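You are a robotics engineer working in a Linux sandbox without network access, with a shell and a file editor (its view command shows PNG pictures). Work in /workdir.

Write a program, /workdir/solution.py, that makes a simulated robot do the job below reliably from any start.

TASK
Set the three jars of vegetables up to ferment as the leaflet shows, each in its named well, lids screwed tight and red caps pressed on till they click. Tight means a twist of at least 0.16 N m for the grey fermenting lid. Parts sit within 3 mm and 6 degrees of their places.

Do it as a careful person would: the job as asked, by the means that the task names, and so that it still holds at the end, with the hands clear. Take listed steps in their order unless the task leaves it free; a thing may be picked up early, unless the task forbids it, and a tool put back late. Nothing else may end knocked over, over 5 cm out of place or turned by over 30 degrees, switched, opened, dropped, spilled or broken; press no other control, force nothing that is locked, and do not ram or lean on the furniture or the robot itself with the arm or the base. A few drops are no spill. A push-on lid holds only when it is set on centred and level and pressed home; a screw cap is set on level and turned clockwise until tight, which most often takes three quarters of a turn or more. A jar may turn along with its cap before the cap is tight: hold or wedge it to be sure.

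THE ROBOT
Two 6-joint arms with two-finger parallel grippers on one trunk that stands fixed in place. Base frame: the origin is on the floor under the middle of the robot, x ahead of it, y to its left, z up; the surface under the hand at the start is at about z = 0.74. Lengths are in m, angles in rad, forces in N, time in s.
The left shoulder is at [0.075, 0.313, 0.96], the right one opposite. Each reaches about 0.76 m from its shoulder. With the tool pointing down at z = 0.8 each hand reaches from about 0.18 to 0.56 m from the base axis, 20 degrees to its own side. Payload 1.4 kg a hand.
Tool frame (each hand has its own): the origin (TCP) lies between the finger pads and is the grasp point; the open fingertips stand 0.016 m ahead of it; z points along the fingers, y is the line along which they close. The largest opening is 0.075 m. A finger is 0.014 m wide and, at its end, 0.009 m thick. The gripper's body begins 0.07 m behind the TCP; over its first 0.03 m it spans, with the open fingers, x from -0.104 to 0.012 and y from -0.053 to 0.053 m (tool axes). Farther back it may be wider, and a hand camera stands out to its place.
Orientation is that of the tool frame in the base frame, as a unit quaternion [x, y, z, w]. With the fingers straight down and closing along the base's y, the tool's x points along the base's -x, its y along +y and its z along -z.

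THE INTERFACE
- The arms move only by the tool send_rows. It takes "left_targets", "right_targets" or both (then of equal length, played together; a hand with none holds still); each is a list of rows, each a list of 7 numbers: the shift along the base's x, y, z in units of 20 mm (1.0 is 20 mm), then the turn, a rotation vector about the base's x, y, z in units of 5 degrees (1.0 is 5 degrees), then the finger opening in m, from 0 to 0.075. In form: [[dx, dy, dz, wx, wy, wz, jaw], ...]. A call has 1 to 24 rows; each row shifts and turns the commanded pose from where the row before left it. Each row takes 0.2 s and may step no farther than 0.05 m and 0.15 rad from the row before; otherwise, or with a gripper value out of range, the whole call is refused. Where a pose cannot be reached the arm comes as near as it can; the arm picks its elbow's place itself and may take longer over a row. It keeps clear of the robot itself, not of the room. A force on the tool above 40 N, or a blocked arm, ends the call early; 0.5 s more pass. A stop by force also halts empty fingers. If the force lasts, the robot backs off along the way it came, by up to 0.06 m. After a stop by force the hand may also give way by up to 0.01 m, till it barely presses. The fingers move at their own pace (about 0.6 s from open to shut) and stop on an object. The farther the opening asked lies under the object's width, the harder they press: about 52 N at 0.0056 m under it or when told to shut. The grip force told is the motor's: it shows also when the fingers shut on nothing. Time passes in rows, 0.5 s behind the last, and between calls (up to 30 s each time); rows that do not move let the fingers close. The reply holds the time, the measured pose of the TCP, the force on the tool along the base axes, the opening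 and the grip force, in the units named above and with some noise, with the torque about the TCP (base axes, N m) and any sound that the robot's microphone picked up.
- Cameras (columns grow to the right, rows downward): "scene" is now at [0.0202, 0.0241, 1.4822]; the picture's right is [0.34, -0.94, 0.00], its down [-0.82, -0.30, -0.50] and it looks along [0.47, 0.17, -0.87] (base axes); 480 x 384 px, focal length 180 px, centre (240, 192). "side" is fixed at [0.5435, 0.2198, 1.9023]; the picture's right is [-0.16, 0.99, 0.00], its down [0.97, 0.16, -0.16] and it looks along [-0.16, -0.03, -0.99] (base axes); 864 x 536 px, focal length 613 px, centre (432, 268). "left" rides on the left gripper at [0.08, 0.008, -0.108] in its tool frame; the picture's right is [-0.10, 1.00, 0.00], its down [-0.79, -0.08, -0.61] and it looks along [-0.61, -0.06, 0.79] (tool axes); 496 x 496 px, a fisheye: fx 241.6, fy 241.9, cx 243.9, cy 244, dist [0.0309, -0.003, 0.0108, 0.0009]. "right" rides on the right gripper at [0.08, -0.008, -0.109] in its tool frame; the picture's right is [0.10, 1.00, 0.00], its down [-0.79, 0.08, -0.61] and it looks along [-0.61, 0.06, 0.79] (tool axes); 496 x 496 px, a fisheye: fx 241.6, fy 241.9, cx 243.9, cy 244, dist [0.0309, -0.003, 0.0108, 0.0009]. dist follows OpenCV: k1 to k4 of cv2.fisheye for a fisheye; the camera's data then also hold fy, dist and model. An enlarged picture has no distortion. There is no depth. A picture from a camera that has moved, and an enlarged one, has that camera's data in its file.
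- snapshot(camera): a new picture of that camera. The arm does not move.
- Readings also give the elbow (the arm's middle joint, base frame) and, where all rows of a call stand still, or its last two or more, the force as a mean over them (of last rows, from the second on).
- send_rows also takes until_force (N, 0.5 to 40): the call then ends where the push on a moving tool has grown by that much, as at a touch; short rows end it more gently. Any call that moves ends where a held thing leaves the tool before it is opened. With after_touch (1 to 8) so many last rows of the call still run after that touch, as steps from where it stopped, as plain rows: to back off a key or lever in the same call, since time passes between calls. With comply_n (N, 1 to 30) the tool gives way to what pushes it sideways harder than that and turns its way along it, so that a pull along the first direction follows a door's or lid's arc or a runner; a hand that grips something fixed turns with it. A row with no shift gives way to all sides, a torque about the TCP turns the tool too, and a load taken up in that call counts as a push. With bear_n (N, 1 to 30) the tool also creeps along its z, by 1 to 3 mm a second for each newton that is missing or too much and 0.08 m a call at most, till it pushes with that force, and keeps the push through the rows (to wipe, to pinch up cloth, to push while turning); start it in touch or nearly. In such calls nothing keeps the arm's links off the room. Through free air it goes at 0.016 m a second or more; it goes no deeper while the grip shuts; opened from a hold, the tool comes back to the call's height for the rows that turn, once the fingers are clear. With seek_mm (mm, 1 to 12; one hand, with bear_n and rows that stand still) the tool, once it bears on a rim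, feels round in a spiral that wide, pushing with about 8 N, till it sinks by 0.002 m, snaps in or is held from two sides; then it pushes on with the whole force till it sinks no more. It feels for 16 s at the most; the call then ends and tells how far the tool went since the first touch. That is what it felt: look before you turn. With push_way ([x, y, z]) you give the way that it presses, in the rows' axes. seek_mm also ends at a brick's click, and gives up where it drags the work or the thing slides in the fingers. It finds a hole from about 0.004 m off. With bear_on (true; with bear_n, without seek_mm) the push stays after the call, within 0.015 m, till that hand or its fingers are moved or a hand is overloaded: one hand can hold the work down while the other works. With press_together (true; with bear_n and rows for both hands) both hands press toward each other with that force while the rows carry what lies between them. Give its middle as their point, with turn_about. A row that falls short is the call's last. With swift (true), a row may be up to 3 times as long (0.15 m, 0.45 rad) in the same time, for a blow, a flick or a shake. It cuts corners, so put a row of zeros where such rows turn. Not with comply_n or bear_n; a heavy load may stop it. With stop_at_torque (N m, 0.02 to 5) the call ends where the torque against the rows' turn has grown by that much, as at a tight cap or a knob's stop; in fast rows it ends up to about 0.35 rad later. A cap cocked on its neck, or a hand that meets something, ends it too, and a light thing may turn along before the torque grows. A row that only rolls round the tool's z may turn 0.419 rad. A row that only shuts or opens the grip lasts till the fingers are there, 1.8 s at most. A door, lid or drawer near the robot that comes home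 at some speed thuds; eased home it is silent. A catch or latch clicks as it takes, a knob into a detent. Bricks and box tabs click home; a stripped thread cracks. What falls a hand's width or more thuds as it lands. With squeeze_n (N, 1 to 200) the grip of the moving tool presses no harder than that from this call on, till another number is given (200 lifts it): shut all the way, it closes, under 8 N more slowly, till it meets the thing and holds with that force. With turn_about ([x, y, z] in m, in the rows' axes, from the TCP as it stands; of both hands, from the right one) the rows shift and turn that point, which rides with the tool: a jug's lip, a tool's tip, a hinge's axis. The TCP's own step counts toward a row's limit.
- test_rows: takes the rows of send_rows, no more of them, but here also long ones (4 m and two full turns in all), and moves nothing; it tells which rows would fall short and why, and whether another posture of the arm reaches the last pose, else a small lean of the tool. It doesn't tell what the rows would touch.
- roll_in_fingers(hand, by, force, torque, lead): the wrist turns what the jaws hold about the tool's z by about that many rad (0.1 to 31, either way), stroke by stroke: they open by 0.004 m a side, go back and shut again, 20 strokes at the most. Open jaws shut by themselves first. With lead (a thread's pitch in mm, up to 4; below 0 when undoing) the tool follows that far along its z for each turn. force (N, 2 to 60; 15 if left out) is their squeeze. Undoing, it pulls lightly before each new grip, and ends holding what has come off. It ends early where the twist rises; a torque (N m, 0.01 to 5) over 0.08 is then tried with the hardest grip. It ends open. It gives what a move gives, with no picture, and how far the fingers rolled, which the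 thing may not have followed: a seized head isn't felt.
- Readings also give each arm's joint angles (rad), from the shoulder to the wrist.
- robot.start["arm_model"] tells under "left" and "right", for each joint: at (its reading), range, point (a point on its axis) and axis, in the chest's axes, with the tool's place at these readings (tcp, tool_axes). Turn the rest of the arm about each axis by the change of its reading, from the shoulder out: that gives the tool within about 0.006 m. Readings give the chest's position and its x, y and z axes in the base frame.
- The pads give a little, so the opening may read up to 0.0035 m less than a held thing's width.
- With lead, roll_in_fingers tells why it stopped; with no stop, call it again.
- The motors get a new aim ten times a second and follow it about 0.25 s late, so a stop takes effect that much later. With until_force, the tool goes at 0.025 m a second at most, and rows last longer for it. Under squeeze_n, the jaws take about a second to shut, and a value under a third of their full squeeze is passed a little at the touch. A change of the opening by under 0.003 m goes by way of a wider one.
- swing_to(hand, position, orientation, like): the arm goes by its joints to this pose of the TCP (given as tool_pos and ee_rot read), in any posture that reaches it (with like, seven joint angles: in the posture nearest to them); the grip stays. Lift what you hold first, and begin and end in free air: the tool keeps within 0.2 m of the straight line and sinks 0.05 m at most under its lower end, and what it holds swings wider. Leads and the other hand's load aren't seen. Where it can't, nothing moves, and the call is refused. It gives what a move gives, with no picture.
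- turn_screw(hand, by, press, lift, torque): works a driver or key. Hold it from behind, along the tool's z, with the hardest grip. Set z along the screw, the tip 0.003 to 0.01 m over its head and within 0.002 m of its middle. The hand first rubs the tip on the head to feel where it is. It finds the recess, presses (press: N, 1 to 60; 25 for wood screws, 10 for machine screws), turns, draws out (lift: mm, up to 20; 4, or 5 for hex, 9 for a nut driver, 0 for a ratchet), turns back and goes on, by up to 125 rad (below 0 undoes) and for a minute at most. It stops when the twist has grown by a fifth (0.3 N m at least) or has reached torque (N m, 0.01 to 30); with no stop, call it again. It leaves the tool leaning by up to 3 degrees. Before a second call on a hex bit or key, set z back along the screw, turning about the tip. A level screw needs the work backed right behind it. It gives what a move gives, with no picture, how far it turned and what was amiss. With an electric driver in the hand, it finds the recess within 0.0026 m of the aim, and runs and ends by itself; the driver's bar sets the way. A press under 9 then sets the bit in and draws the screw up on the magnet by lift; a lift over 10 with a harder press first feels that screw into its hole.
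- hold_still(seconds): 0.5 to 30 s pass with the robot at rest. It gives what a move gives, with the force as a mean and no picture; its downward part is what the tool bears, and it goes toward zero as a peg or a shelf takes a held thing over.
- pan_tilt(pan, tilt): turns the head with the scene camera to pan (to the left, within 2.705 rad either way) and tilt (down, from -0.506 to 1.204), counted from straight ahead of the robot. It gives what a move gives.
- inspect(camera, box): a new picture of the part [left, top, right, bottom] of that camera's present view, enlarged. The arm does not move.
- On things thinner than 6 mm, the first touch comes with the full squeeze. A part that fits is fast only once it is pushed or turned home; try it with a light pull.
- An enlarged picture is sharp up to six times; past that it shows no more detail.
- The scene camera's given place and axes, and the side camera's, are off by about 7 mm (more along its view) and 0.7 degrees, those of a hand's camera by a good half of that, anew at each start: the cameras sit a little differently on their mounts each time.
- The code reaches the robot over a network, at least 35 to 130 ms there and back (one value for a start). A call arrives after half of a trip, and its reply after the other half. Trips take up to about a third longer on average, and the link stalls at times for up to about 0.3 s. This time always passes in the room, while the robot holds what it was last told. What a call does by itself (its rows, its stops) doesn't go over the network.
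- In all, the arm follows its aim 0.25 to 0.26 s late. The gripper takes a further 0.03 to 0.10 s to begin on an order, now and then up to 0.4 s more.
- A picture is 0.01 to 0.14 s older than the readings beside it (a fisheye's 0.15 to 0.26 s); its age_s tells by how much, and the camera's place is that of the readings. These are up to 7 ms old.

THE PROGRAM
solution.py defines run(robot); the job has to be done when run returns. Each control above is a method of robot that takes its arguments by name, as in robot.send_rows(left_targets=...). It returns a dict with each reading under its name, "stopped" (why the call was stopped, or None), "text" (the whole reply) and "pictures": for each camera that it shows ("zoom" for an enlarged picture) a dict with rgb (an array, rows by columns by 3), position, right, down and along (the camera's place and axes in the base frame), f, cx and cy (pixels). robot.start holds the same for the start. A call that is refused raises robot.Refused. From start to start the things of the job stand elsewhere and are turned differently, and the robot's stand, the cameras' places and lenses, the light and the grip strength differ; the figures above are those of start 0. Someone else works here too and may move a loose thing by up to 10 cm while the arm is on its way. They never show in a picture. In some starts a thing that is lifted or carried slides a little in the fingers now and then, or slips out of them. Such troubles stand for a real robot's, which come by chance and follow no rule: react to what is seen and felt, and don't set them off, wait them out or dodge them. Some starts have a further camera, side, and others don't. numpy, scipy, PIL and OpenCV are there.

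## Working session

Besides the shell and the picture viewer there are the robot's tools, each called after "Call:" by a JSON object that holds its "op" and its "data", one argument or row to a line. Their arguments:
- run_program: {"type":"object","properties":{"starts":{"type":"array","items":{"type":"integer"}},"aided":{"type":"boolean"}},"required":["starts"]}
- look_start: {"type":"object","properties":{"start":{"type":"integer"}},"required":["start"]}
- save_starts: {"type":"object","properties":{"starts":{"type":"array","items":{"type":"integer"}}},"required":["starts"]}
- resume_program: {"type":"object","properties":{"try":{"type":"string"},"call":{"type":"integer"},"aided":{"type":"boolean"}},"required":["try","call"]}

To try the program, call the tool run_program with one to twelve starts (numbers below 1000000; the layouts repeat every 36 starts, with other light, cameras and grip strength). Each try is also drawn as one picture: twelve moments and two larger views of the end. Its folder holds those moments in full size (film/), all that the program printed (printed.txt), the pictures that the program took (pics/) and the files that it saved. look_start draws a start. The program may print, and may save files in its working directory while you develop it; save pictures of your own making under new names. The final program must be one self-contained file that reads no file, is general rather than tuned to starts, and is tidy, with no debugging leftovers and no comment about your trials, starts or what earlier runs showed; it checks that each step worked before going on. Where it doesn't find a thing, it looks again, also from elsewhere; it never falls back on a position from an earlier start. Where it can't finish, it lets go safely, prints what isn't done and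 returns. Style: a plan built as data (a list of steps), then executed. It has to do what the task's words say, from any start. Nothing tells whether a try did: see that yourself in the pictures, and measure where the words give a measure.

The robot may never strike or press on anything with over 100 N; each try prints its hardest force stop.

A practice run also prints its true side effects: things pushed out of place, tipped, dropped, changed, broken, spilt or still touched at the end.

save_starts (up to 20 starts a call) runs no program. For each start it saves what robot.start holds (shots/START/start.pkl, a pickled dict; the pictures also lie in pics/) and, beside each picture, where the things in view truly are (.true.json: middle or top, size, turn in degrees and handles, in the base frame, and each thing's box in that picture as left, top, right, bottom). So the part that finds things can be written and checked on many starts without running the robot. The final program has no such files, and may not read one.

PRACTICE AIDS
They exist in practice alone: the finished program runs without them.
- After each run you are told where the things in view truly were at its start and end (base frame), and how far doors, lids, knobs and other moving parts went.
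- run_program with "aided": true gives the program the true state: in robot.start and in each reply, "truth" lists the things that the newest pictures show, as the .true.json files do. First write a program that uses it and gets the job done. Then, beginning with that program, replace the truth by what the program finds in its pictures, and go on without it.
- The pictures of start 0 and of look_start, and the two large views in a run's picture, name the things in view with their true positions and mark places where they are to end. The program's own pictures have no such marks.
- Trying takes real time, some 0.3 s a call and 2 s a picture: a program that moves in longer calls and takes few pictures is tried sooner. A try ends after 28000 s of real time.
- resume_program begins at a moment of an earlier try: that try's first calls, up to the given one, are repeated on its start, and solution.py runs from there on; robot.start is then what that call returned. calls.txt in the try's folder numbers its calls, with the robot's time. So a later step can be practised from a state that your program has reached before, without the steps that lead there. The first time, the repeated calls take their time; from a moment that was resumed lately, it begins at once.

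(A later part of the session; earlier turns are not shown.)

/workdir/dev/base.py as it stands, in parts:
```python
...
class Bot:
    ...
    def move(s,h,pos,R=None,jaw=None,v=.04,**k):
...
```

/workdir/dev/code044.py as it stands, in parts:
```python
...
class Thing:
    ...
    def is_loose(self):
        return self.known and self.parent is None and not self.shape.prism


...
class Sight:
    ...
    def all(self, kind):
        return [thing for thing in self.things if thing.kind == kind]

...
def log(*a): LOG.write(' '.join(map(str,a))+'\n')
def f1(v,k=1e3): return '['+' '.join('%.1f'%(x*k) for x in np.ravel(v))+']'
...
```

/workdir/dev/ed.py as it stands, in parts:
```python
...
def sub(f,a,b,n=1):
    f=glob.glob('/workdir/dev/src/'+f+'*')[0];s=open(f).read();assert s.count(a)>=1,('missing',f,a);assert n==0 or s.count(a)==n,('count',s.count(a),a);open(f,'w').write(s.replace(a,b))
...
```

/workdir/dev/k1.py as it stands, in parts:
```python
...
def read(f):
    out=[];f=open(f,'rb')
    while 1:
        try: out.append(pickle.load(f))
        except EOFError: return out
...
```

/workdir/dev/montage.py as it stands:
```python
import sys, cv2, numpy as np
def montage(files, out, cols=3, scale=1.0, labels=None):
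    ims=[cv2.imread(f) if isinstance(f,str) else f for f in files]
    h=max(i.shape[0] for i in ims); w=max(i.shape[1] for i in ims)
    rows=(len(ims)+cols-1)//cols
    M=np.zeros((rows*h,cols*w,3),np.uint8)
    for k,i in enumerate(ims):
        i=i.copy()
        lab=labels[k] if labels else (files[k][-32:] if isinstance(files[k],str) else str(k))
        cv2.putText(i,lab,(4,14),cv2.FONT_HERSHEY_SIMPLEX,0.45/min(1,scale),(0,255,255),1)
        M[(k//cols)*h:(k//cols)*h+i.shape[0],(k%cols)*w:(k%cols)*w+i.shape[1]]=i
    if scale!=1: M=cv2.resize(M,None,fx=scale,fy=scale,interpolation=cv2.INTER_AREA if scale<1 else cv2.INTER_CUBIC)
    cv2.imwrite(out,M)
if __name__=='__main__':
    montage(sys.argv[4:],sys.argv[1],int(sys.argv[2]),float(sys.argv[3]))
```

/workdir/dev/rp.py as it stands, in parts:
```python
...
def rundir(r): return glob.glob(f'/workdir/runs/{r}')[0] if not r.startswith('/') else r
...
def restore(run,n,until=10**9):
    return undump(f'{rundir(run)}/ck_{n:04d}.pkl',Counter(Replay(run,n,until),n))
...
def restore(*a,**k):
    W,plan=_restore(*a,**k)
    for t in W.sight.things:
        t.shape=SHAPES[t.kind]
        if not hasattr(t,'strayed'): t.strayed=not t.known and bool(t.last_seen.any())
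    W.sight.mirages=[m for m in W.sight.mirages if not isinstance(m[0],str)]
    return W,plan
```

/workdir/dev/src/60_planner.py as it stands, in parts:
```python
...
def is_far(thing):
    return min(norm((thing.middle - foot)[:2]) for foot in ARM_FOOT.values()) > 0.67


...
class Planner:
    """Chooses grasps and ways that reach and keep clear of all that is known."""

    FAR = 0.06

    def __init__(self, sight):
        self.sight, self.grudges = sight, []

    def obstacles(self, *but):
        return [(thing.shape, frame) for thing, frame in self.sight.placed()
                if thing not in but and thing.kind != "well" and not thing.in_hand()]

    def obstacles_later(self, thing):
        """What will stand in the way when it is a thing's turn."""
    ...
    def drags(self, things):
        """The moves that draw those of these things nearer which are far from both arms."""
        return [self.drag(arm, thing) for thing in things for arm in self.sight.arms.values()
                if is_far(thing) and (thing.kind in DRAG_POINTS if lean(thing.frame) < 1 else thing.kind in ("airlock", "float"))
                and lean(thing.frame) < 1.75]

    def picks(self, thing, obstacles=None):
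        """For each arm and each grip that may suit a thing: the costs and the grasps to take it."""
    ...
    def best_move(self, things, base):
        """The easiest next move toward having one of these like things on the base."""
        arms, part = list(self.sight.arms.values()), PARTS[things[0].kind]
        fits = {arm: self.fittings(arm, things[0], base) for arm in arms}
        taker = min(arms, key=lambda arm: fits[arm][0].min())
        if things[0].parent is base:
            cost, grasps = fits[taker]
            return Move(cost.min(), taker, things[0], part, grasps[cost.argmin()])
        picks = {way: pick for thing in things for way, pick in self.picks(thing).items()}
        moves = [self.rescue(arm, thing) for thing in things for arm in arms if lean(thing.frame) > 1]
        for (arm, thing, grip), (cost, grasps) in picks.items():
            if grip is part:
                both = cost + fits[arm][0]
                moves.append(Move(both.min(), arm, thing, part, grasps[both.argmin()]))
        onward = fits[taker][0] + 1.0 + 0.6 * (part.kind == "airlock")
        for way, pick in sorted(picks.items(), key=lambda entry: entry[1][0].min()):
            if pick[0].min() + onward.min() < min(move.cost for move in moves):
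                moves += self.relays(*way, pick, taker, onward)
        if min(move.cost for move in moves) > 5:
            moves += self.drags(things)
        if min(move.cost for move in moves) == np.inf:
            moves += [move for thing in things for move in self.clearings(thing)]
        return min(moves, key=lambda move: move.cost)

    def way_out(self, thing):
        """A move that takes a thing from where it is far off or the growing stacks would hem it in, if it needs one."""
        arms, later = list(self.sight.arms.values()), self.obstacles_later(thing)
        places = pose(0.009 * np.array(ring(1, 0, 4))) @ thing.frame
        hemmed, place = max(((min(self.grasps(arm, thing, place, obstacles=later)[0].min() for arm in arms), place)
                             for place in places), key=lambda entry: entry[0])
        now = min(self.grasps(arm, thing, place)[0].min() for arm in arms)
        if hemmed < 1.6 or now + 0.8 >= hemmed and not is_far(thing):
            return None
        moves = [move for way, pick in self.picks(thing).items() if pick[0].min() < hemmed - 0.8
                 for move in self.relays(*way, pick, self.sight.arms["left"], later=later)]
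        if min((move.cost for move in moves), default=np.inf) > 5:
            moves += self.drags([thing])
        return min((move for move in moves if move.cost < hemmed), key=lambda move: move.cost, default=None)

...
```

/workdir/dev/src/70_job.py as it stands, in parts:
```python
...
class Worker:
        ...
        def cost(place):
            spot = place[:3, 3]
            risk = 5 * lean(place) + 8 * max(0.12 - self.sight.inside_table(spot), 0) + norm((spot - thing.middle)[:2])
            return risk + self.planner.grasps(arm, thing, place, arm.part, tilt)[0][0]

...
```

```bash
cd /workdir/dev && cat > w28.py <<'EOF'
from rp import *
import sys,re
for run in sys.argv[1:]:
    L=open(rundir(run)+'/log.txt').read()
    for m in re.finditer(r'STEP ([^\n]*?) +try (\d) call (\d+)[^\n]*\n(?:(?!STEP).*\n)*?DRAG (\w+)',L):
        W,plan=restore(run,int(m[3]));P=W.planner
        for t in W.sight.all(m[4]):
            if t.is_loose() and is_far(t):
                later=P.obstacles_later(t)
                f=lambda o:{(k[0].side[0],k[2].short):round(float(c.min()),2) for k,(c,_) in P.picks(t,o).items() if np.isfinite(c.min())}
                print(run,m[1],m[2],t.kind,f1(t.middle),'now',f(None),'later',f(later))
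EOF
python w28.py 039_start372 039_start379 039_start395 040_start415 043_start431 044_start451 051_start480
```

```text
039_start372 make room 0 lid [781.9 366.5 753.8] now {} later {}
039_start379 make room 0 cap [726.8 -18.9 746.0] now {} later {}
039_start395 make room 0 float [736.3 -35.6 754.9] now {} later {}
040_start415 make room 0 cap [720.8 -43.9 746.0] now {} later {}
043_start431 make room 0 float [741.2 -33.1 754.9] now {} later {}
044_start451 make room 0 cap [725.1 -22.9 746.0] now {} later {}
051_start480 make room 0 lid [773.2 378.5 753.9] now {} later {('l', 0.005): 2.4}
051_start480 make room 1 lid [774.0 378.5 753.9] now {} later {('l', 0.005): 1.89}
```

```bash
cd /workdir/dev && cat > /tmp/e.py <<'EOF'
from ed import *
sub("60", '''        if min((move.cost for move in moves), default=np.inf) > 5:
            moves += self.drags([thing])
''', '''        waiting = [cost.min() for cost, _ in self.picks(thing, later).values()]
        if min([move.cost for move in moves] + waiting, default=np.inf) > self.AWKWARD:
            moves += self.drags([thing])
''')
sub("60", '''        if min(move.cost for move in moves) > 5:
''', '''        if min(move.cost for move in moves) > self.AWKWARD:
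''')
sub("60", '''    FAR = 0.06
''', '''    FAR = 0.06       # a gap that is wide enough for anything
    AWKWARD = 5.0    # a cost beyond which dragging is worth a thought
''')
EOF
PYTHONPATH=.:$PYTHONPATH python /tmp/e.py; cat src/20_view.py; cat src/10_shapes.py | sed -n 120,210p
```

```text
# ---------------------------------------------------------------------------- pictures

def sample(image, pixels):
    """An image's values at pixels (..., 2), which may lie between and outside its own."""
    flat = pixels.reshape(-1, 2).astype(np.float32)
    padded = np.pad(flat, ((0, -len(flat) % 1024 + 1024 * (len(flat) == 0)), (0, 0))).reshape(-1, 1024, 2)
    values = cv2.remap(image, padded, None, cv2.INTER_LINEAR, borderMode=cv2.BORDER_REPLICATE)
    return values.reshape((-1,) + image.shape[2:])[:len(flat)].reshape(pixels.shape[:-1] + image.shape[2:])


class View:
    """One picture with its lens; points are given in the camera's frame."""

    def __init__(self, picture):
        self.focal = np.array([picture["f"], picture.get("fy", picture["f"])], float)
        self.centre = np.array([picture["cx"], picture["cy"]], float) - 0.5
        self.fisheye = picture["dist"] if picture.get("model") == "fisheye" else None
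        axes = np.array([picture["right"], picture["down"], picture["along"]], float).T
        self.told = pose(picture["position"], turn(rotvec_of(axes)))
        self.image = cv2.GaussianBlur(np.asarray(picture["rgb"], np.float32), (0, 0), 0.7)
        self.size = np.array(self.image.shape[1::-1])
        self.open = np.zeros(self.image.shape[:2], np.uint8)
        self.open[4:-4, 4:-4] = 255
        if self.fisheye is not None:
            self.open &= cv2.circle(0 * self.open, tuple(int(c) for c in self.centre), int(1.08 * self.focal[0]), 255, -1)
        light = np.log(self.image + 6)
        self.tone = np.dstack([light[..., 0] - light[..., 1], light[..., 2] - light[..., 1], light[..., 1]])
        across, down = (cv2.Sobel(self.image, -1, *way) / 8 for way in ((1, 0), (0, 1)))
        xx, xy, yy = (across * across).sum(2), (across * down).sum(2), (down * down).sum(2)
        self.grain = max(float(np.percentile(np.sqrt(xx + yy), 25)), 0.5)
        self.lines = np.dstack([xx - yy, 2 * xy]) / (xx + yy + (3 * self.grain) ** 2)[..., None]
        self.blurred = {}

    def project(self, points):
        x, y, z = points[..., 0], points[..., 1], points[..., 2]
        if self.fisheye is None:
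            scale = 1 / np.maximum(z, 1e-3)
        else:
            radius = np.sqrt(x * x + y * y) + 1e-12
            angle = np.arctan2(radius, z)
            scale = angle * np.polyval([*self.fisheye[::-1], 1], angle * angle) / radius
        return np.stack([x * scale * self.focal[0] + self.centre[0], y * scale * self.focal[1] + self.centre[1]], -1)

    def rays(self, pixels):
        """Lines of sight of a picture without distortion."""
        flat = (pixels - self.centre) / self.focal
        return np.concatenate([flat, np.ones(flat.shape[:-1] + (1,))], -1)

    def shows(self, points):
        return (sample(self.open, self.project(points)) > 250) & (points[..., 2] > 0.02)

    def silhouette(self, corners):
        """Mask of what the hull of these corners takes up in the picture."""
        pairs = np.array(list(itertools.combinations(corners, 2)))
        points = np.linspace(pairs[:, 0], pairs[:, 1], 9).reshape(-1, 3)
        pixels = self.project(points[points[:, 2] > 0.01]).clip(-3000, 3000).round().astype(np.int32)
        mask = np.zeros_like(self.open)
        return cv2.fillConvexPoly(mask, cv2.convexHull(pixels), 1) > 0 if len(pixels) else mask > 0

    def only(self, mask):
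        """A copy that has no lines outside the mask."""
        rest = copy.copy(self)
        rest.lines, rest.blurred = self.lines * cv2.erode(mask.astype(np.uint8), np.ones((5, 5)))[..., None], {}
        return rest

    def trace(self, frames, rows):
        """Where outline rows fall for these poses in the camera's frame: points, pixels, normals."""
        points = carry(frames, rows[:, :3])
        pixels = self.project(points)
        x, y = np.moveaxis(self.project(carry(frames, rows[:, :3] + 1e-4 * rows[:, 3:])) - pixels, -1, 0)
        length = np.sqrt(x * x + y * y) + 1e-12
        return points, pixels, np.stack([-y / length, x / length], -1)

    def flow(self, frame, points):
        """How the pixels of a frame's points move with a twist of that frame: (n, 2, 6)."""
        seen = carry(frame, points)
        pixels = self.project(seen)
        shift = np.stack([self.project(seen + 1e-6 * axis) - pixels for axis in frame[:3, :3].T], -1) / 1e-6
        return np.concatenate([shift, np.cross(points[:, None], shift)], -1)

    def support(self, pixels, normals, blur):
        """How well lines of the picture run along these points, from -1 to 1."""
        blur = round(float(blur), 1)
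        if blur not in self.blurred:
            self.blurred[blur] = cv2.GaussianBlur(self.lines, (0, 0), blur)
        lines = sample(self.blurred[blur], pixels)
        x, y = normals[..., 0], normals[..., 1]
        return lines[..., 0] * (x * x - y * y) + lines[..., 1] * 2 * x * y

    def edges(self, pixels, normals, reach):
        """Offset along each normal to the likeliest edge near by, and the trust in it."""
        steps = span(1.5 * reach + 1.5, 0.5)
        aside = normals[:, None, None, ::-1] * [-1, 1] * np.array([-1, 0, 1])[:, None]
        probes = pixels[:, None, None] + steps[:, None, None] * normals[:, None, None] + aside
        strip = sample(self.image, probes)
        slope = norm((strip[:, 2:] - strip[:, :-2]).mean(2), axis=2)
        before, here, after, steps = slope[:, :-2], slope[:, 1:-1], slope[:, 2:], steps[2:-2]
        square = (here ** 2 - 0.7 * ((strip[:, 2:-2, 2] - strip[:, 2:-2, 0]) ** 2).sum(2)).clip(0)
        merit = square ** 0.25 * np.exp(-0.5 * (steps / reach) ** 2) * (here >= before) * (here > after)
        best = np.arange(len(pixels)), merit.argmax(1)
        between = (before - after)[best] / ((before - 2 * here + after)[best] - 1e-9)
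        strength = square[best] * (merit[best] > 0)
        return steps[best[1]] + 0.25 * between.clip(-1, 1), strength / (strength + (3 * self.grain) ** 2)


def fit_outline(view, frame, draw, twist, prior, reaches):
    """Twist of a frame that lays its outline on the picture's edges.

    draw(frame) gives the outline's rows. Returns the twist, what the picture alone tells of
    it (an information matrix and vector), the share of the outline that fits, and its points.
    """
    firmness = np.linalg.inv(prior + 1e-12 * np.eye(6))
    for reach in reaches:
        moved = frame @ nudge(twist)
        rows = draw(moved)
        if len(rows) < 10:
            return twist, np.zeros((6, 6)), np.zeros(6), 0.0, rows[:, :3]
        _, pixels, normals = view.trace(moved, rows)
        offsets, trust = view.edges(pixels, normals, reach)
        slopes = np.einsum("ni,nij->nj", normals, view.flow(moved, rows[:, :3]))
        offsets = offsets + slopes @ twist
        for _ in range(4):
            misses = offsets - slopes @ twist
            weights = trust / (1 + (misses / (0.5 * reach + 0.3)) ** 2) ** 2 / (0.5 * reach + 0.3) ** 2
            information, pull = slopes.T @ (weights[:, None] * slopes), slopes.T @ (weights * offsets)
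            twist = np.linalg.solve(information + firmness, pull)
    return twist, information, pull, float((trust * (abs(misses) < 1.1)).mean()), rows[:, :3]


def search_outline(view, frame, rows, prior):
    """The twist, among those that the prior allows, whose outline the picture supports best."""
    rows = rows[::max(len(rows) // 120, 1)]
    flow = view.flow(frame, rows[:, :3]).reshape(-1, 6)
    root = np.linalg.cholesky(prior + 1e-12 * np.eye(6))
    _, pixels_per_sigma, ways = np.linalg.svd(flow @ root / np.sqrt(len(rows)), full_matrices=False)
    _, pixels, normals = view.trace(frame, rows)
    best, halves = np.zeros(4), 3.5 * pixels_per_sigma[:4]
    ways = root @ ways[:4].T / pixels_per_sigma[:4]
    while halves.max() > 2.5:
        step = 1.5
        while np.prod(2 * np.ceil(halves / step) * (halves > step) + 1) > 5000:
            step *= 1.2
        tries = best + grid(*[span(half * (half > step), step) for half in halves])
        if halves.max() > 20:
            _, moved, turned = view.trace(frame @ nudge(tries @ ways.T), rows)
        else:
            _, pixels, turned = view.trace(frame @ nudge(ways @ best), rows)
            moved = pixels + ((tries - best) @ ways.T @ flow.T).reshape(len(tries), -1, 2)
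        score = view.support(moved, turned, 0.6 * step).mean(1)
        best = tries[(score * np.exp(-0.015 * ((tries / pixels_per_sigma[:4]) ** 2).sum(1))).argmax()]
        halves = np.minimum(halves, 1.5 * step)
    return ways @ best


    root = np.sqrt(np.maximum(square, 0))
    cuts = (np.array([[bottom], [top]]) - points[:, 2]) / (ray[:, 2] + 1e-12)
    enter = np.maximum(np.maximum((-b - root) / a, cuts.min(0)), 0)
    return (square > 0) & (enter < np.minimum(np.minimum((root - b) / a, cuts.max(0)), 1))


def behind_prism(points, eye, prism):
    _, normals, offsets = prism_faces(prism)
    rate = (eye - points) @ normals.T + 1e-12
    cuts = (offsets - points @ normals.T) / rate
    return np.where(rate < 0, cuts, 0).max(1).clip(0) < np.where(rate > 0, cuts, 1).min(1).clip(None, 1)


def outline(shape, eye, step):
    """Rows of point and tangent on all edges that a shape shows to eye, in its own frame."""
    if shape.prism:
        return np.concatenate(list(prism_outline(shape.prism, eye, 3 * step)))
    parts, plain = [], step < 1.8 * MM or eye[2] < 0.5 * norm(eye[:2])
    for lathe in (lathe for lathe in shape.lathes if plain or not lathe.faint):
        rows = np.concatenate(list(lathe_outline(lathe, eye, step)))
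        for other in shape.lathes:
            if other.solid and other is not lathe:
                (radius, bottom), top = other.profile[0], other.profile[-1][1]
                rows = rows[~behind_cylinder(rows[:, :3] - lathe.sunk * MM * UP, eye, *np.array([radius - 0.3, bottom + 0.3, top - 0.3]) * MM)]
        parts.append(rows)
    return np.concatenate(parts)


def hidden_by(shape, points, eye):
    """Which points a shape hides from eye, all in its frame."""
    points = points + 1.5 * MM * unit(eye - points)
    if shape.prism:
        return behind_prism(points, eye, shape.prism)
    hidden = np.zeros(len(points), bool)
    for lathe in shape.lathes:
        if lathe.solid:
            (radius, bottom), top = lathe.profile[0], lathe.profile[-1][1]
            hidden |= behind_cylinder(points, eye, (radius + 0.7) * MM, bottom * MM, (top + 0.7) * MM)
    return hidden


def hull_of(shape):
    """Corners of a hull round a shape."""
    if shape.prism:
        return np.array([(x, y, z) for x, z in shape.prism[1] for y in (-shape.prism[0] / 2, shape.prism[0] / 2)]) * MM
    return np.array([point for radius, *heights in shape.bodies for z in heights for point in ring(radius, z)]).reshape(-1, 3) * MM


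def stances(shape, angles, count=32):
    """Poses of a part that rests over the origin, leaning by each of these degrees toward all sides."""
    found = []
    for angle in angles:
        tipped = pose(axes=turn([0, angle * DEG, 0])) @ pose(-shape.height / 2 * UP)
        resting = raised(tipped, -carry(tipped, hull_of(shape))[:, 2].min())
        found += list(spin(np.arange(count if angle % 180 else 1) * 2 * np.pi / count) @ resting)
    return found


def shape_distance(shape, points):
    """Signed distance from points in a shape's frame to it."""
    if shape.prism:
        _, normals, offsets = prism_faces(shape.prism)
        over = points @ normals.T - offsets
        return np.where(over.max(-1) > 0, norm(over.clip(0), axis=-1), over.max(-1))
    radial, height = np.hypot(points[..., 0], points[..., 1]), points[..., 2]
    nearest = np.full(radial.shape, np.inf)
    for radius, bottom, top in np.array(shape.bodies).reshape(-1, 3) * MM:
        out, over = radial - radius, np.maximum(bottom - height, height - top)
        nearest = np.minimum(nearest, np.hypot(out.clip(0), over.clip(0)) + np.maximum(out, over).clip(None, 0))
    return nearest


# The gripper in its tool frame, in mm; a finger's y counts from its inner face.
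FINGER_EDGES = (((6, 0, 16), (-6, 0, 16), (-30, 0.8, -10.4)), ((6, 3, 16), (6, 7.65, -10.6), (6, 12.8, -23)))
FINGER_HULL = ((7, -1, 17), (-7, -1, 17), (7, 4.5, 17), (-32, -1, -10), (-106, -1, -48), (8, -1, -60),
               (7, 11, -10), (8, 33, -42), (8, 33, -60))
PALM_HULL = tuple(itertools.product((-105, 14), (-62, 62), (-50, -125)))


def on_finger(corners, opening, way):
    return (np.array(corners) * MM + [0, opening / 2, 0]) * [1, way, 1]


def finger_outline(opening):
    lines = [on_finger(edge, opening, way) for edge in FINGER_EDGES for way in (-1, 1)]
    return np.concatenate([line_outline(start, end, 0.7 * MM)[1:-1] for line in lines for start, end in zip(line, line[1:])])
```

```bash
cd /workdir/dev && sed -n 1,300p src/40_sight.py
```

```text
# ---------------------------------------------------------------------------- seeing

def blueness(tones):
    return tones[..., 1] - tones[..., 0]


class Look:
    """A picture, the way to locate its camera, and the colour that the table has in it."""

    def __init__(self, view, locate, table_tone):
        self.view, self.locate, self.table_tone, self.colours = view, locate, table_tone, {}

    def local(self, points):
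        return carry(inverse(self.locate()[0]), points)

    def coloured(self, colour):
        """How much each pixel has this colour, from 0 to 1."""
        if colour not in self.colours:
            vivid = norm(COLOURS[colour][:2])
            leeway = [0.07 + 0.17 * vivid, 0.07 + 0.17 * vivid, 0.24 + 0.3 * min(vivid, 0.6)]
            apart = (self.view.tone - self.table_tone - COLOURS[colour]) / leeway
            self.colours[colour] = np.exp(-0.5 * (apart ** 2).sum(-1)).astype(np.float32)
        return self.colours[colour]

    def likeness(self, colour, points):
        """How much the picture has this colour at these points of the room."""
        return sample(self.coloured(colour), self.view.project(self.local(points)))

    def contrast(self, colour, points):
        """How much more the picture has this colour just inside the hull of these points of the room than just outside."""
        hull = cv2.convexHull(self.view.project(self.local(points)).round().astype(np.int32))
        inside = cv2.fillConvexPoly(np.zeros_like(self.view.open), hull, 1)
        band = cv2.polylines(np.zeros_like(inside), [hull], True, 1, 12) & self.view.open
        inner, outer = ((self.coloured(colour)[band * side > 0] ** 0.3).sum() for side in (inside, 1 - inside))
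        return 2 * (inner - outer) / max(band.sum(), 1)


@dataclass
class Fit:
    twist: np.ndarray
    information: np.ndarray
    pull: np.ndarray
    share: float
    points: np.ndarray
    likeness: float = 0.0


def doubt_in(thing, fit):
    """How many times less than usual a fit is to be trusted; rack and leaflet are modelled roughly."""
    return (1 if fit.share > 0.65 else 3) * (5 if thing.kind in ("rack", "leaflet") else 1)


class Sight:
    """Finds the things with the head's and the hands' cameras and keeps track of them."""

    FURNITURE = ("leaflet", "stand", "rack")
    PARTS = ("jar", "cap", "float", "weight", "lid", "airlock")
    HEAD_SPREAD = spreads(7, 14, 0.7, 0.7)
    SLIDE_SPREAD = np.r_[np.array([2.5, 1.0, 2.5]) * MM, np.array([2.0, 4.0, 2.0]) * DEG]

    def __init__(self, robot, belief, arms):
        self.robot, self.belief, self.arms = robot, belief, arms
        self.head = belief.add(self.HEAD_SPREAD)
        self.lens = {name: View(robot.start["pictures"][name]) for name in ("scene", *arms)}
        self.tones, self.table, self.aimed, self.mirages = {}, None, set(), []
        self.things = [Thing(belief, kind) for kind in self.FURNITURE]
        self.things += [Thing(belief, kind, name) for kind in ("well", "jar") for name in VEGETABLES]
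        self.things += [Thing(belief, kind) for kind in self.PARTS[1:] for _ in VEGETABLES]

    def all(self, kind):
        return [thing for thing in self.things if thing.kind == kind]

    def one(self, kind, colour=None):
        return next(thing for thing in self.all(kind) if colour in (None, thing.colour))

    def placed(self):
        """The things whose place is known, with their poses."""
        return [(thing, thing.frame) for thing in self.things if thing.is_known()]

    def lose(self, thing):
        """Forgets where a thing is, and with it all that sat on it."""
        for other in self.things:
            if other.parent is thing:
                self.lose(other)
        thing.last_seen, thing.known, thing.parent, thing.home, thing.strayed = thing.middle, False, None, False, True

    def inside_table(self, points):
        """How far points lie inside the table's edges."""
        sides = unit(np.roll(self.table, -1, 0) - self.table)
        offsets = points[..., None, :2] - self.table
        return (sides[:, 0] * offsets[..., 1] - sides[:, 1] * offsets[..., 0]).min(-1)

    def table_points(self, step, margin=0.0):
        low, high = self.table.min(0), self.table.max(0)
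        points = grid(np.arange(low[0], high[0], step), np.arange(low[1], high[1], step), [TABLE_Z])
        return points[self.inside_table(points) > margin]

    def cells(self, across, along, overlap=0.06):
        """The corners of the table's parts, when it is divided so; they overlap by that share."""
        sides = sorted((self.table[1] - self.table[0], self.table[3] - self.table[0]), key=norm)
        sides = np.array(sides) / [[across], [along]]
        cells = grid(range(across), range(along))[:, None] + grid(*[[-overlap, 1 + overlap]] * 2)
        return np.insert(self.table[0] + cells @ sides, 2, TABLE_Z, axis=-1)

    def onto_furniture(self, points):
        """Points of the table, lifted onto the stand or the rack where they lie under one."""
        for thing, frame in self.placed():
            if thing.kind in ("stand", "rack"):
                under = shape_distance(thing.shape, carry(inverse(frame), points + 0.008 * UP)) < 0
                points = points + under[:, None] * thing.shape.height * UP
        return points

    # ---- taking pictures

    def take(self, camera, box=None):
        if box is None:
            view = View(self.robot.snapshot(camera=camera)["pictures"][camera])
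            self.lens[camera] = view
        else:
            view = View(self.robot.inspect(camera=camera, box=[float(edge) for edge in box])["pictures"]["zoom"])
        if camera == "scene":
            look = Look(view, lambda: self.belief.join(fixed(view.told), self.head), None)
        else:
            arm = self.arms[camera]
            arm.follow(view.told @ inverse(arm.camera_in_tool))
            look = Look(view, arm.locate_camera, None)
        if self.table is None:
            self.table = self.find_table(look)
        points = look.local(self.table_points(0.012))
        tones = sample(view.tone, view.project(points))[view.shows(points)]
        least = blueness(self.tones[camera]) - 0.15 if camera in self.tones else -1.0
        tones = tones[(tones[:, 2] > 3.9) & (blueness(tones) > least)]
        if len(tones) > 40:
            self.tones[camera] = np.median(tones[blueness(tones) > np.percentile(blueness(tones), 80) - 0.06], 0)
        look.table_tone = self.tones.get(camera, self.tones.get("scene"))
        if look.table_tone is None:
            raise Trouble("the table is not in view")
        return look

    def box_round(self, camera, points, least):
        """A box of the camera's shape round these points of its frame, at least that many pixels high."""
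        lens = self.lens[camera]
        pixels = lens.project(points)
        shape = lens.size / lens.size[1]
        half = shape * min(max((np.ptp(pixels, axis=0) / shape).max(), least), 0.75 * lens.size[1]) / 2
        middle = np.clip((pixels.min(0) + pixels.max(0)) / 2, half, lens.size - half)
        return np.r_[middle - half, middle + half]

    @staticmethod
    def find_table(look):
        """Corners of the table, the bluest patch of its size, counter-clockwise."""
        blue = cv2.GaussianBlur(blueness(look.view.tone), (0, 0), 0.7)
        xs, ys = span(0.7, 0.01), span(1.3, 0.01)
        cells, size = grid(xs, ys, [0.0]), (TABLE_SIZE / 0.01).round().astype(int)
        level, best = None, (-np.inf, None)
        for frame in pose([0.55, 0.2, TABLE_Z]) @ spin(span(25 * DEG, 1 * DEG)):
            points = look.local(carry(frame, cells))
            shown, values = look.view.shows(points), sample(blue, look.view.project(points))
            level = np.percentile(values[shown], 92) - 0.15 if level is None else level
            votes = (((values - level) / 0.08).clip(-1, 1) * shown).reshape(len(xs), len(ys))
            score = cv2.boxFilter(votes, -1, size[::-1].tolist(), borderType=cv2.BORDER_CONSTANT)
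            best = max(best, (score.max(), frame @ pose(cells[score.argmax()])), key=lambda choice: choice[0])
        if best[0] < 0:
            raise Trouble("the table is not in view")
        return carry(best[1], np.c_[[(-1, -1), (1, -1), (1, 1), (-1, 1)] * TABLE_SIZE / 2, np.zeros(4)])[:, :2]

    # ---- measuring things that are roughly known

    def unhidden(self, look, points, others):
        """Which of these points of the room the picture shows, given the other things."""
        camera = look.locate()[0]
        shown = look.view.shows(carry(inverse(camera), points))
        middle, eye = points.mean(0), camera[:3, 3]
        reach, way = norm(points - middle, axis=1).max() + 0.11, unit(eye - middle)
        for other, frame in others:
            if other.shape.prism or norm(np.cross(frame[:3, 3] - middle, way)) < reach:
                local = carry(inverse(frame), np.r_[points, [eye]])
                shown &= ~hidden_by(other.shape, local[:-1], local[-1])
        return shown

    @staticmethod
    def is_veiled(look, thing, others):
        """Whether a thing is seen through the wall of a clear one, other than its own base."""
        ray = np.linspace(thing.middle, look.locate()[0][:3, 3], 60)
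        return any(shape_distance(other.shape, carry(inverse(frame), ray)).min() < 0.003 for other, frame in others
                   if other.kind in ("jar", "airlock") and other is not thing.parent and not thing.shape.prism)

    def visible_outline(self, look, shape, frame, others):
        """The rows of a shape's outline that show with it at this pose, and their share of all."""
        eye = (inverse(frame) @ look.locate()[0])[:3, 3]
        rows = outline(shape, eye, 2.5 * norm(eye) / look.view.focal[0])
        shown = self.unhidden(look, carry(frame, rows[:, :3]), others)
        return rows[shown], shown.mean()

    def fit(self, look, thing, frame, prior, others):
        """Fits a thing's outline, starting from this pose in the room."""
        camera = look.locate()[0]
        seen = inverse(camera) @ frame
        rows = self.visible_outline(look, thing.shape, frame, others)[0]
        twist = search_outline(look.view, seen, rows, prior) if len(rows) >= 10 else np.zeros(6)
        fit = Fit(*fit_outline(look.view, seen, lambda at: self.visible_outline(look, thing.shape, camera @ at, others)[0],
                               twist, prior, (2.0, 1.3, 1.0)))
        if thing.shape.dye and not (thing.known and thing.parent):
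            points = carry(frame @ nudge(fit.twist), np.array(thing.shape.dye) * MM)
            likeness = look.likeness(thing.colour, points)[self.unhidden(look, points, others)]
            if len(likeness) > 3:
                fit.likeness = likeness.mean()
                fit.share *= min((0.65 if thing.known else 0.4) + 2 * fit.likeness, 1.0)
        return fit

    def absorb(self, look, seen, slopes, fit, doubt=1.0):
        """Takes a fit in, no firmer than the outline's model deserves."""
        points = carry(seen, fit.points)
        middle, size = points.mean(0), norm(points.std(0))
        blur = doubt * np.hypot(0.3 * norm(middle) / look.view.focal[0], 0.12 * MM)
        floor = np.diag([blur ** 2] * 3 + [(1.5 * blur / size) ** 2] * 3)
        floor[:3, :3] += np.outer(middle, middle) * (0.7 * blur / size) ** 2
        about = adjoint(inverse(seen) @ pose(middle))
        damping = np.linalg.inv(np.eye(6) + fit.information @ about @ floor @ about.T)
        self.belief.absorb(slopes, damping @ fit.information, damping @ fit.pull)

    def measure(self, look, thing, placed):
        """Whether a thing is where it is thought to be, or close by; None if the picture cannot tell."""
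        others = [entry for entry in placed if entry[0] is not thing]
        frame = thing.frame
        seen, slopes = relative(thing.locate(), look.locate())
        rows, showing = self.visible_outline(look, thing.shape, frame, others)
        if len(rows) < 16 or (showing < 0.3 and not thing.shape.prism):
            return None
        fit = self.fit(look, thing, frame, self.belief.spread(slopes), others)
        if fit.share < 0.7 and showing > 0.5:
            play = slopes[:, thing.part] * thing.play
            wider = self.fit(look, thing, frame, self.belief.spread(slopes) + play @ play.T, others)
            if wider.share > max(fit.share + 0.15, 0.6):
                self.belief.loosen(thing.part, thing.play)
                fit = wider
        thing.match = fit.share
        if fit.share < 0.45:
            plain = showing > 0.7 and len(rows) > 30 and not self.is_veiled(look, thing, others)
            return False if plain and fit.share * fit.likeness < 0.15 else None
        self.absorb(look, seen, slopes, fit, doubt_in(thing, fit))
        return True

    def register(self, look, placed):
        """Lays the outlines of all things on the picture at once, where the camera's place is too vague."""
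        outlines = {}
        for thing, frame in placed:
            if thing.kind not in ("rack", "leaflet") and not thing.in_hand():
                rows = self.visible_outline(look, thing.shape, frame, [entry for entry in placed if entry[0] is not thing])[0]
                outlines[thing] = np.c_[carry(frame, rows[:, :3]), rows[:, 3:] @ frame[:3, :3].T]
        world = np.concatenate([np.zeros((0, 6)), *outlines.values()])
        if len(world) < 60 or sum(len(rows) > 10 for rows in outlines.values()) < 2:
            return
        frame, moves = max(outlines, key=lambda thing: len(outlines[thing]) * (thing.kind != "stand")).locate()
        moves = np.r_[(adjoint(pose(-frame[:3, 3])) @ moves)[:3], 0 * moves[3:]]
        seen, slopes = relative((np.eye(4), moves), look.locate())
        prior, flow = self.belief.spread(slopes), look.view.flow(seen, world[::10, :3])
        if np.einsum("nij,jk,nik->", flow, prior, flow) / len(flow) < 6 ** 2:
            return
        twist = search_outline(look.view, seen, world, prior)
        fit = Fit(*fit_outline(look.view, seen, lambda at: world[look.view.shows(carry(at, world[:, :3]))],
                               twist, prior, (4.0, 3.0, 2.0, 1.5)))
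        if fit.share > 0.3:
            self.absorb(look, seen, slopes, fit, 5.0)

    def observe(self, look, things):
        """Measures these things in one picture; tells of each whether it is there."""
        self.register(look, self.placed())
        verdicts = {}
        for thing in things:
            if thing.is_known():
                verdicts[thing] = self.measure(look, thing, self.placed())
        return verdicts

    # ---- finding things anew

    def scan(self, look, thing, places, stance):
        """The best of these places for a thing in one stance: a list of (score, pose)."""
        shape, camera = thing.shape, look.locate()[0]
        places = places[look.view.shows(look.local(places + (stance @ [0, 0, shape.height / 2, 1])[:3]))]
        colour = np.ones(len(places))
        if shape.dye:
            dye = carry(stance, np.array(shape.dye) * MM)
            for some in (dye[::len(dye) // 3], dye):
                colour = look.likeness(thing.colour, places[:, None] + some).mean(1) if len(places) else colour
                places, colour = places[colour > 0.2], colour[colour > 0.2]
        if not len(places):
            return []
        best = np.argsort(-colour)[:800 if shape.prism else None]
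        places, colour = places[best], colour[best]
        frames = pose(places) @ stance
        eyes = (inverse(frames) @ camera)[:, :3, 3]
        facing, usual = np.arctan2(eyes[:, 1], eyes[:, 0]), np.median(eyes, 0)
        turned = frames @ spin((facing - np.arctan2(usual[1], usual[0])) * (not shape.prism))
        rows = outline(shape, usual, 2 * MM)
        points, pixels, normals = look.view.trace(inverse(camera) @ turned, rows[::max(len(rows) // 60, 1)])
        shown = look.view.shows(points)
        blur = max((2.4 if shape.prism else 1.6) * MM * look.view.focal[0] / norm(usual), 1.0)
        score = (look.view.support(pixels, normals, blur) * shown).sum(1) / np.maximum(shown.sum(1), 0.8 * shown.shape[1])
        score *= np.minimum(0.3 + 1.4 * colour, 1) * max(blur / 1.6, 1.0)
```

```bash
cd /workdir/dev && sed -n 300,580p src/40_sight.py
```

```text
        score *= np.minimum(0.3 + 1.4 * colour, 1) * max(blur / 1.6, 1.0)
        found = []
        while score.max() > 0.15 and len(found) < 6:
            found.append((score.max(), frames[score.argmax()]))
            score[norm(places - places[score.argmax()], axis=1) < (0.05 if shape.prism else 0.012)] = 0
        return found

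    def discover(self, looks, rests, wanted, trials):
        """Looks for these like things, by trials of (places, stance), and takes the best fits for them."""
        shape, placed, fits = wanted[0].shape, self.placed(), []
        finds = [(score, look, frame) for look, rest in zip(looks, rests) for trial in trials
                 for score, frame in self.scan(rest, wanted[0], *trial)]
        for score, look, frame in sorted(finds, key=lambda find: -find[0]):
            rivals = sum(norm((fit[2] - frame) @ [0, 0, shape.height / 2, 1]) < 0.03 for fit in fits)
            if (len(fits) < 8 * len(wanted) and rivals < 5 and self.is_vacant(shape, frame, placed)
                    and not self.is_mirage(shape, frame)):
                fit = self.fit_resting(look, wanted[0], frame, placed)
                showing = self.visible_outline(look, shape, frame, placed)[1]
                support = 3 * score ** 2 if shape.prism else min(0.6 + 1.2 * score, 1.0)
                merit = fit.share * min(showing + 0.35, 1.0) * support * (0.92 if lean(frame) > 1 else 1.0)
                fits.append((merit, look, frame @ nudge(fit.twist)))
        waiting = list(wanted)
        for merit, look, frame in sorted(fits, key=lambda fit: -fit[0]):
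            if waiting and merit > (0.45 if shape.dye or lean(frame) > 1 else 0.55) and self.is_vacant(shape, frame, self.placed()):
                self.lay(waiting[-1], frame, 25)
                self.adopt(look, waiting.pop())

    @staticmethod
    def table_spread(shape, frame, across, twirl):
        """Spread of something that rests on the table; upright round things have no turn to speak of."""
        return spreads(across, 0.3, 0.2, twirl if shape.prism or lean(frame) > 1 else 0.0)

    def fit_resting(self, look, thing, frame, others):
        """Fits a thing's outline, taking it to rest on the table close to this pose."""
        about = adjoint(pose(axes=frame[:3, :3].T)) * self.table_spread(thing.shape, frame, 4, 3)
        return self.fit(look, thing, frame, about @ about.T, others)

    def lay(self, thing, frame, across):
        """Takes a thing to rest on the table, to within so many mm."""
        thing.put(None, frame, self.table_spread(thing.shape, frame, across, 5), self.table_spread(thing.shape, frame, 10, 6))

    def adopt(self, look, thing):
        """Ties a thing that was just found to the picture that it was found in."""
        seen, slopes = relative(thing.locate(), look.locate())
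        play = slopes[:, thing.part] * thing.play / 8
        others = [entry for entry in self.placed() if entry[0] is not thing]
        fit = self.fit(look, thing, thing.frame, play @ play.T + 1e-8 * np.eye(6), others)
        self.absorb(look, seen, slopes, fit, doubt_in(thing, fit) * (3 if thing.kind == "stand" else 1))

    @staticmethod
    def is_vacant(shape, frame, placed):
        """Whether a shape at this pose would leave the known things their room."""
        core = [(0, 0, shape.height / 2 / MM)] + [point for radius, bottom, top in shape.bodies
                                                  for point in ring(0.7 * radius, (bottom + top) / 2, 6)]
        core = carry(frame, np.array(core) * MM)
        return all(shape_distance(other.shape, carry(inverse(at), core)).min() > 0 for other, at in placed)

    def is_mirage(self, shape, frame):
        """Whether a close look has already shown that no such thing rests so."""
        return any(other is shape and norm((frame - at) @ [0, 0, shape.height / 2, 1]) < 0.02 and frame[:3, 2] @ at[:3, 2] > 0.7
                   for other, at in self.mirages)

    def missing(self, kind):
        """Groups of like things of a kind whose place is not known."""
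        lost = [thing for thing in self.all(kind) if not thing.known]
        return [[thing for thing in lost if thing.colour == colour] for colour in dict.fromkeys(t.colour for t in lost)]

    def unexplained(self, look):
        """A picture with only those lines left that may lie over the table and belong to no known thing."""
        corners = np.c_[self.table, np.full(4, TABLE_Z)]
        free = look.view.silhouette(look.local((corners[:, None] + np.array([(0, 0, 0), *ring(0.02, 0.035, 4)])).reshape(-1, 3)))
        for thing, frame in self.placed():
            if thing.kind != "well":
                free &= ~look.view.silhouette(look.local(carry(frame, hull_of(thing.shape))))
        return Look(look.view.only(free), look.locate, look.table_tone)

    @staticmethod
    def promising(looks, thing, places, stance):
        """The places, best first, over which a picture shows the thing's colour or, for a clear one, edges unaccounted for."""
        shape = thing.shape
        height = carry(stance, np.mean(shape.dye, 0) * MM if shape.dye else 0.65 * shape.height * UP)[2]
        points, promise = places + height * UP, np.zeros(len(places))
        for look in looks:
            local = look.local(points)
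            if shape.dye:
                aside = shape.bodies[0][0] * 0.7 * MM * np.array(ring(1, 0, 3))
                likely = look.likeness(thing.colour, points[:, None] + aside).mean(1)
            else:
                blur = 7 * MM * look.view.focal[0] / np.median(local[:, 2].clip(0.1))
                likely = sample(cv2.GaussianBlur(norm(look.view.lines, axis=2), (0, 0), blur), look.view.project(local))
            promise = np.maximum(promise, likely * look.view.shows(local))
        return places[np.argsort(-promise)[:(promise > 0.16).sum()]]

    def search(self, looks, kinds, near=None, fallen=False):
        """Finds what is missing of these kinds in these pictures; if asked, near a point, and also what has fallen over."""
        for wanted in [group for kind in kinds for group in self.missing(kind)]:
            thing, shape = wanted[0], wanted[0].shape
            rests = looks if shape.dye else [self.unexplained(look) for look in looks]
            places = self.table_points(0.008 if shape.prism else 0.0035)
            if near is not None:
                places = places[norm(places[:, :2] - near[:2], axis=1) < 0.2]
            if shape.prism:
                foot = hull_of(shape)[hull_of(shape)[:, 2] == 0]
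                places = places[self.unhidden(looks[0], places + shape.dye[0][2] * MM * UP, self.placed())]
                trials = [(places[self.inside_table(places[:, None] + carry(stance, foot)).min(1) > -0.03], stance)
                          for stance in spin(span(0.7 if thing.kind == "leaflet" else np.pi / 2, 0.05))]
            else:
                trials, places = [], self.onto_furniture(places)
                for angle in (0, *shape.falls * fallen):
                    ways = stances(shape, [angle])
                    likely = self.promising(rests, thing, places[::2 if len(ways) > 1 and shape.dye else 1], ways[0])
                    trials += [(likely[:None if len(ways) == 1 or shape.dye else 900], stance) for stance in ways]
            self.discover(looks, rests, wanted, trials)

    def name_wells(self, looks):
        """Gives each well of the stand the vegetable whose colour its floor has."""
        stand = self.one("stand")
        seats = pose([[0, step * WELL_PITCH, WELL_FLOOR] for step in (-1, 0, 1)])
        floors = carry(stand.frame @ seats, np.array(ring(8, 0)) * MM)
        likeness = np.max([[(look.likeness(name, floors) * look.view.shows(look.local(floors))).mean(1)
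                            for name in VEGETABLES] for look in looks], 0)
        order = max(itertools.permutations(range(3)), key=lambda order: likeness[range(3), order].sum())
        if np.sort(likeness[range(3), order])[1] < 0.15:
            raise Trouble("the wells' colours are not to be seen")
        for name, index in zip(VEGETABLES, order):
            self.one("well", name).put(stand, seats[index], spreads(0.15, 0.1, 0.1), np.zeros(6))

    def gauge_head(self, look):
        """Learns from the stand's size in an enlarged picture how far along its view the head's camera sits."""
        stand = self.one("stand")
        self.belief.loosen(self.head, [0, 0, self.HEAD_SPREAD[2], 0, 0, 0])
        self.belief.loosen(stand.part, stand.play / 2)
        self.measure(look, stand, self.placed())

    def unsettle(self, share):
        """Grows less sure of the cameras, the arms and the things' places, in case an early fit was a false one."""
        self.belief.loosen(self.head, share * self.HEAD_SPREAD)
        for arm in self.arms.values():
            self.belief.loosen(arm.offsets, np.full(6, share * 0.02))
            self.belief.loosen(arm.foot, share * arm.FOOT_SPREAD)
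        for thing in self.things:
            if thing.known and not isinstance(thing.parent, Thing):
                self.belief.loosen(thing.part, share * thing.play)

    def survey(self):
        """Checks all things with the head's camera and looks for the missing; the arms must be aside."""
        camera = self.take("scene").locate()[0]
        stand = self.one("stand")
        before = stand.frame

        def zoom(corners):
            return self.take("scene", self.box_round("scene", carry(inverse(camera), np.r_[corners, corners + 0.08 * UP]), 70))

        whole = zoom(self.cells(1, 1)[0])
        for thing, there in self.observe(whole, [self.one(kind) for kind in self.FURNITURE]).items():
            thing.known = there is not False
        self.search([whole], self.FURNITURE)
        if not stand.known:
            raise Trouble("the stand is not to be seen")
        if (stand.frame.T @ before)[0, 0] < 0:
            stand.rest = stand.rest @ spin(np.pi)
        if not self.one("well").known:
            self.gauge_head(zoom(carry(stand.frame, hull_of(stand.shape))))
        looks = [zoom(corners) for corners in self.cells(2, 3)]
        if not self.one("well").known:
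            self.name_wells(looks)
        verdicts = [self.observe(look, self.things) for look in looks]
        for thing in self.things:
            said = [verdict.get(thing) for verdict in verdicts]
            if (thing.parent is None or thing.kind == "cap") and not thing.shape.prism and False in said and True not in said:
                self.lose(thing)
        self.search(looks, self.PARTS)
        self.search(looks, [kind for kind in self.PARTS if SHAPES[kind].dye and any(thing.strayed for thing in self.all(kind))],
                    fallen=True)

    # ---- the hands' cameras

    def hand_look(self, side, box=None):
        """A picture of a hand's camera in which the gripper itself is left out."""
        arm = self.arms[side]
        if side not in self.aimed:
            self.aim_camera(arm)
        look = self.take(side, box)
        tool = relative(arm.locate(), look.locate())[0]
        for corners in (on_finger(FINGER_HULL, arm.opening, 1), on_finger(FINGER_HULL, arm.opening, -1), np.array(PALM_HULL) * MM):
            look.view.open[look.view.silhouette(carry(tool, corners))] = 0
        return look

    def aim_camera(self, arm):
        """Learns from the open fingertips how a hand's camera sits on its mount."""
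        rows = finger_outline(arm.opening)
        look = self.take(arm.side, self.box_round(arm.side, carry(inverse(arm.camera_in_tool), rows[:, :3]), 200))
        seen, slopes = relative(arm.locate(), look.locate())
        prior = self.belief.spread(slopes)
        twist = search_outline(look.view, seen, rows, prior)
        fit = Fit(*fit_outline(look.view, seen, lambda at: rows, twist, prior, (4.0, 3.0, 2.0, 1.3, 1.0)))
        if fit.share > 0.7:
            self.absorb(look, seen, slopes, fit)
            self.aimed.add(arm.side)

    def glance(self, side):
        """Measures all that a hand's whole picture shows; gives the picture and the verdicts."""
        look = self.hand_look(side)
        eye = look.locate()[0][:3, 3]
        near = [thing for thing, frame in self.placed()
                if thing.kind not in ("rack", "leaflet") and norm(frame[:3, 3] - eye) < 0.5]
        plainness = {"stand": 0, "well": 2, "jar": 2, "airlock": 3}
        return look, self.observe(look, sorted(near, key=lambda thing: (plainness.get(thing.kind, 1), norm(thing.middle - eye))))

    def comb(self, side, middle):
        """Looks for all that is missing in a hand's enlarged pictures of the table round a point."""
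        whole = self.glance(side)[0]
        camera = self.arms[side].locate_camera()[0]
        for corners in sorted(self.cells(4, 10, 0.2), key=lambda corners: norm(corners.mean(0) - middle))[:4]:
            if any(self.missing(kind) for kind in self.PARTS):
                look = self.hand_look(side, self.box_round(side, carry(inverse(camera), corners), 120))
                self.search([look], self.PARTS, corners.mean(0), fallen=True)
        self.search([whole], ["jar"], middle, fallen=True)

    def close_look(self, side, things, margin):
        """An enlarged picture of these things from a hand's camera."""
        camera = self.arms[side].locate_camera()[0]
        points = np.concatenate([carry(thing.frame, outline(thing.shape, (inverse(thing.frame) @ camera)[:3, 3], 0.004)[:, :3])
                                 for thing in things])
        points = (points[:, None] + margin * np.r_[np.eye(3), -np.eye(3)]).reshape(-1, 3)
        return self.hand_look(side, self.box_round(side, carry(inverse(camera), points), 120))

    def peer(self, side, things, context=(), margin=0.01):
        """Measures these things in an enlarged picture of a hand's camera."""
        return self.observe(self.close_look(side, things, margin), [*context, *things])

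    def follow_slide(self, look, thing):
        """Sees whether a held part has slid or swung between the pads; if so, that is taken in."""
        arm, shape, others = thing.parent, thing.shape, [entry for entry in self.placed() if entry[0] is not thing]
        before, pinch, plain = thing.frame, arm.frame @ pose(GRASP_POINT), copy.copy(thing)
        plain.shape = replace(shape, dye=(), lathes=tuple(lathe for lathe in shape.lathes if lathe.solid or not shape.dye))

        def fitted(frame, spread):
            """How well the part's plain outline and then its whole one fit near this pose, and where."""
            play, merit = adjoint(inverse(frame) @ pinch) * spread, 0.0
            for model in (plain, thing):
                fit = self.fit(look, model, frame, play @ play.T, others)
                frame, merit = frame @ nudge(fit.twist), merit + fit.share / 2
                if model is plain and shape.dye and len(fit.points):
                    merit += 0.5 * look.contrast(thing.colour, carry(frame, fit.points))
            return merit - 0.2 * lean(inverse(before) @ frame) - 3 * norm(carry(inverse(frame), pinch[:3, 3])[:2]), frame

        frames, pinched = [before], grid(span(0.012, 0.002), np.arange(-0.004, shape.height + 0.008, 0.002))
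        for axes in turn(span(72 * DEG, 6 * DEG)[:, None] * pinch[:3, 1]) @ before[:3, :3]:
            places = pinch[:3, 3] - pinched @ [np.cross(pinch[:3, 1], axes[:, 2]), axes[:, 2]]
            frames += [frame for _, frame in self.scan(look, plain, places, pose(axes=axes))[:1]]
        finds = sorted((fitted(frame, self.SLIDE_SPREAD) for frame in frames), key=lambda find: -find[0])
        merit, frame = max((fitted(frame, self.SLIDE_SPREAD) for _, frame in finds[:4]), key=lambda find: find[0])
        if merit > max(fitted(before, self.SLIDE_SPREAD / 4)[0] + 0.13, 0.4):
            thing.put(arm, inverse(arm.frame) @ frame, self.SLIDE_SPREAD / 2, thing.play, GRASP_POINT)

    def rests_otherwise(self, side, thing):
        """Whether a close picture shows that a part stands or lies in another way; if so, that is taken in."""
        shape, others = thing.shape, [entry for entry in self.placed() if entry[0] is not thing]
        look = self.close_look(side, [thing], 0.01 + 0.3 * shape.height * (lean(thing.frame) > 1))
        places = self.onto_furniture(thing.middle * [1, 1, 0] + grid(span(0.03, 0.003), span(0.03, 0.003), [TABLE_Z]))
        frames, plainest = [], shape.lathes[0].profile
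        for angle in (0, *shape.falls):
            finds = [find for stance in stances(shape, [angle]) for find in self.scan(look, thing, places, stance)[:2]]
            frames += [frame for _, frame in sorted(finds, key=lambda find: -find[0])[:4]]
        frames += [frame @ pose(height * UP, turn(np.pi * frame[2, :3])) for frame in [thing.frame, *frames]
                   if abs(frame[2, 2]) < 0.1 for height in {shape.height, (plainest[0][1] + plainest[-1][1]) * MM}]
        frames = [thing.frame] + [frame for frame in frames if self.is_vacant(shape, frame, others)]
        fits = [self.fit_resting(look, thing, frame, others) for frame in frames]
        distances = norm(look.local(np.array(frames)[:, :3, 3]), axis=1)
        evidence = distances / distances[0] * [len(fit.points) * (fit.share - 0.25) for fit in fits]
        fit, frame = fits[evidence.argmax()], frames[evidence.argmax()]
        if fit.share < 0.6 or evidence.max() < max(thing.conviction * evidence[0], 25) or frame[:3, 2] @ frames[0][:3, 2] > 0.9:
            return False
        self.lay(thing, frame @ nudge(fit.twist), 5)
        self.adopt(look, thing)
        thing.conviction *= 1.12
        return True
```

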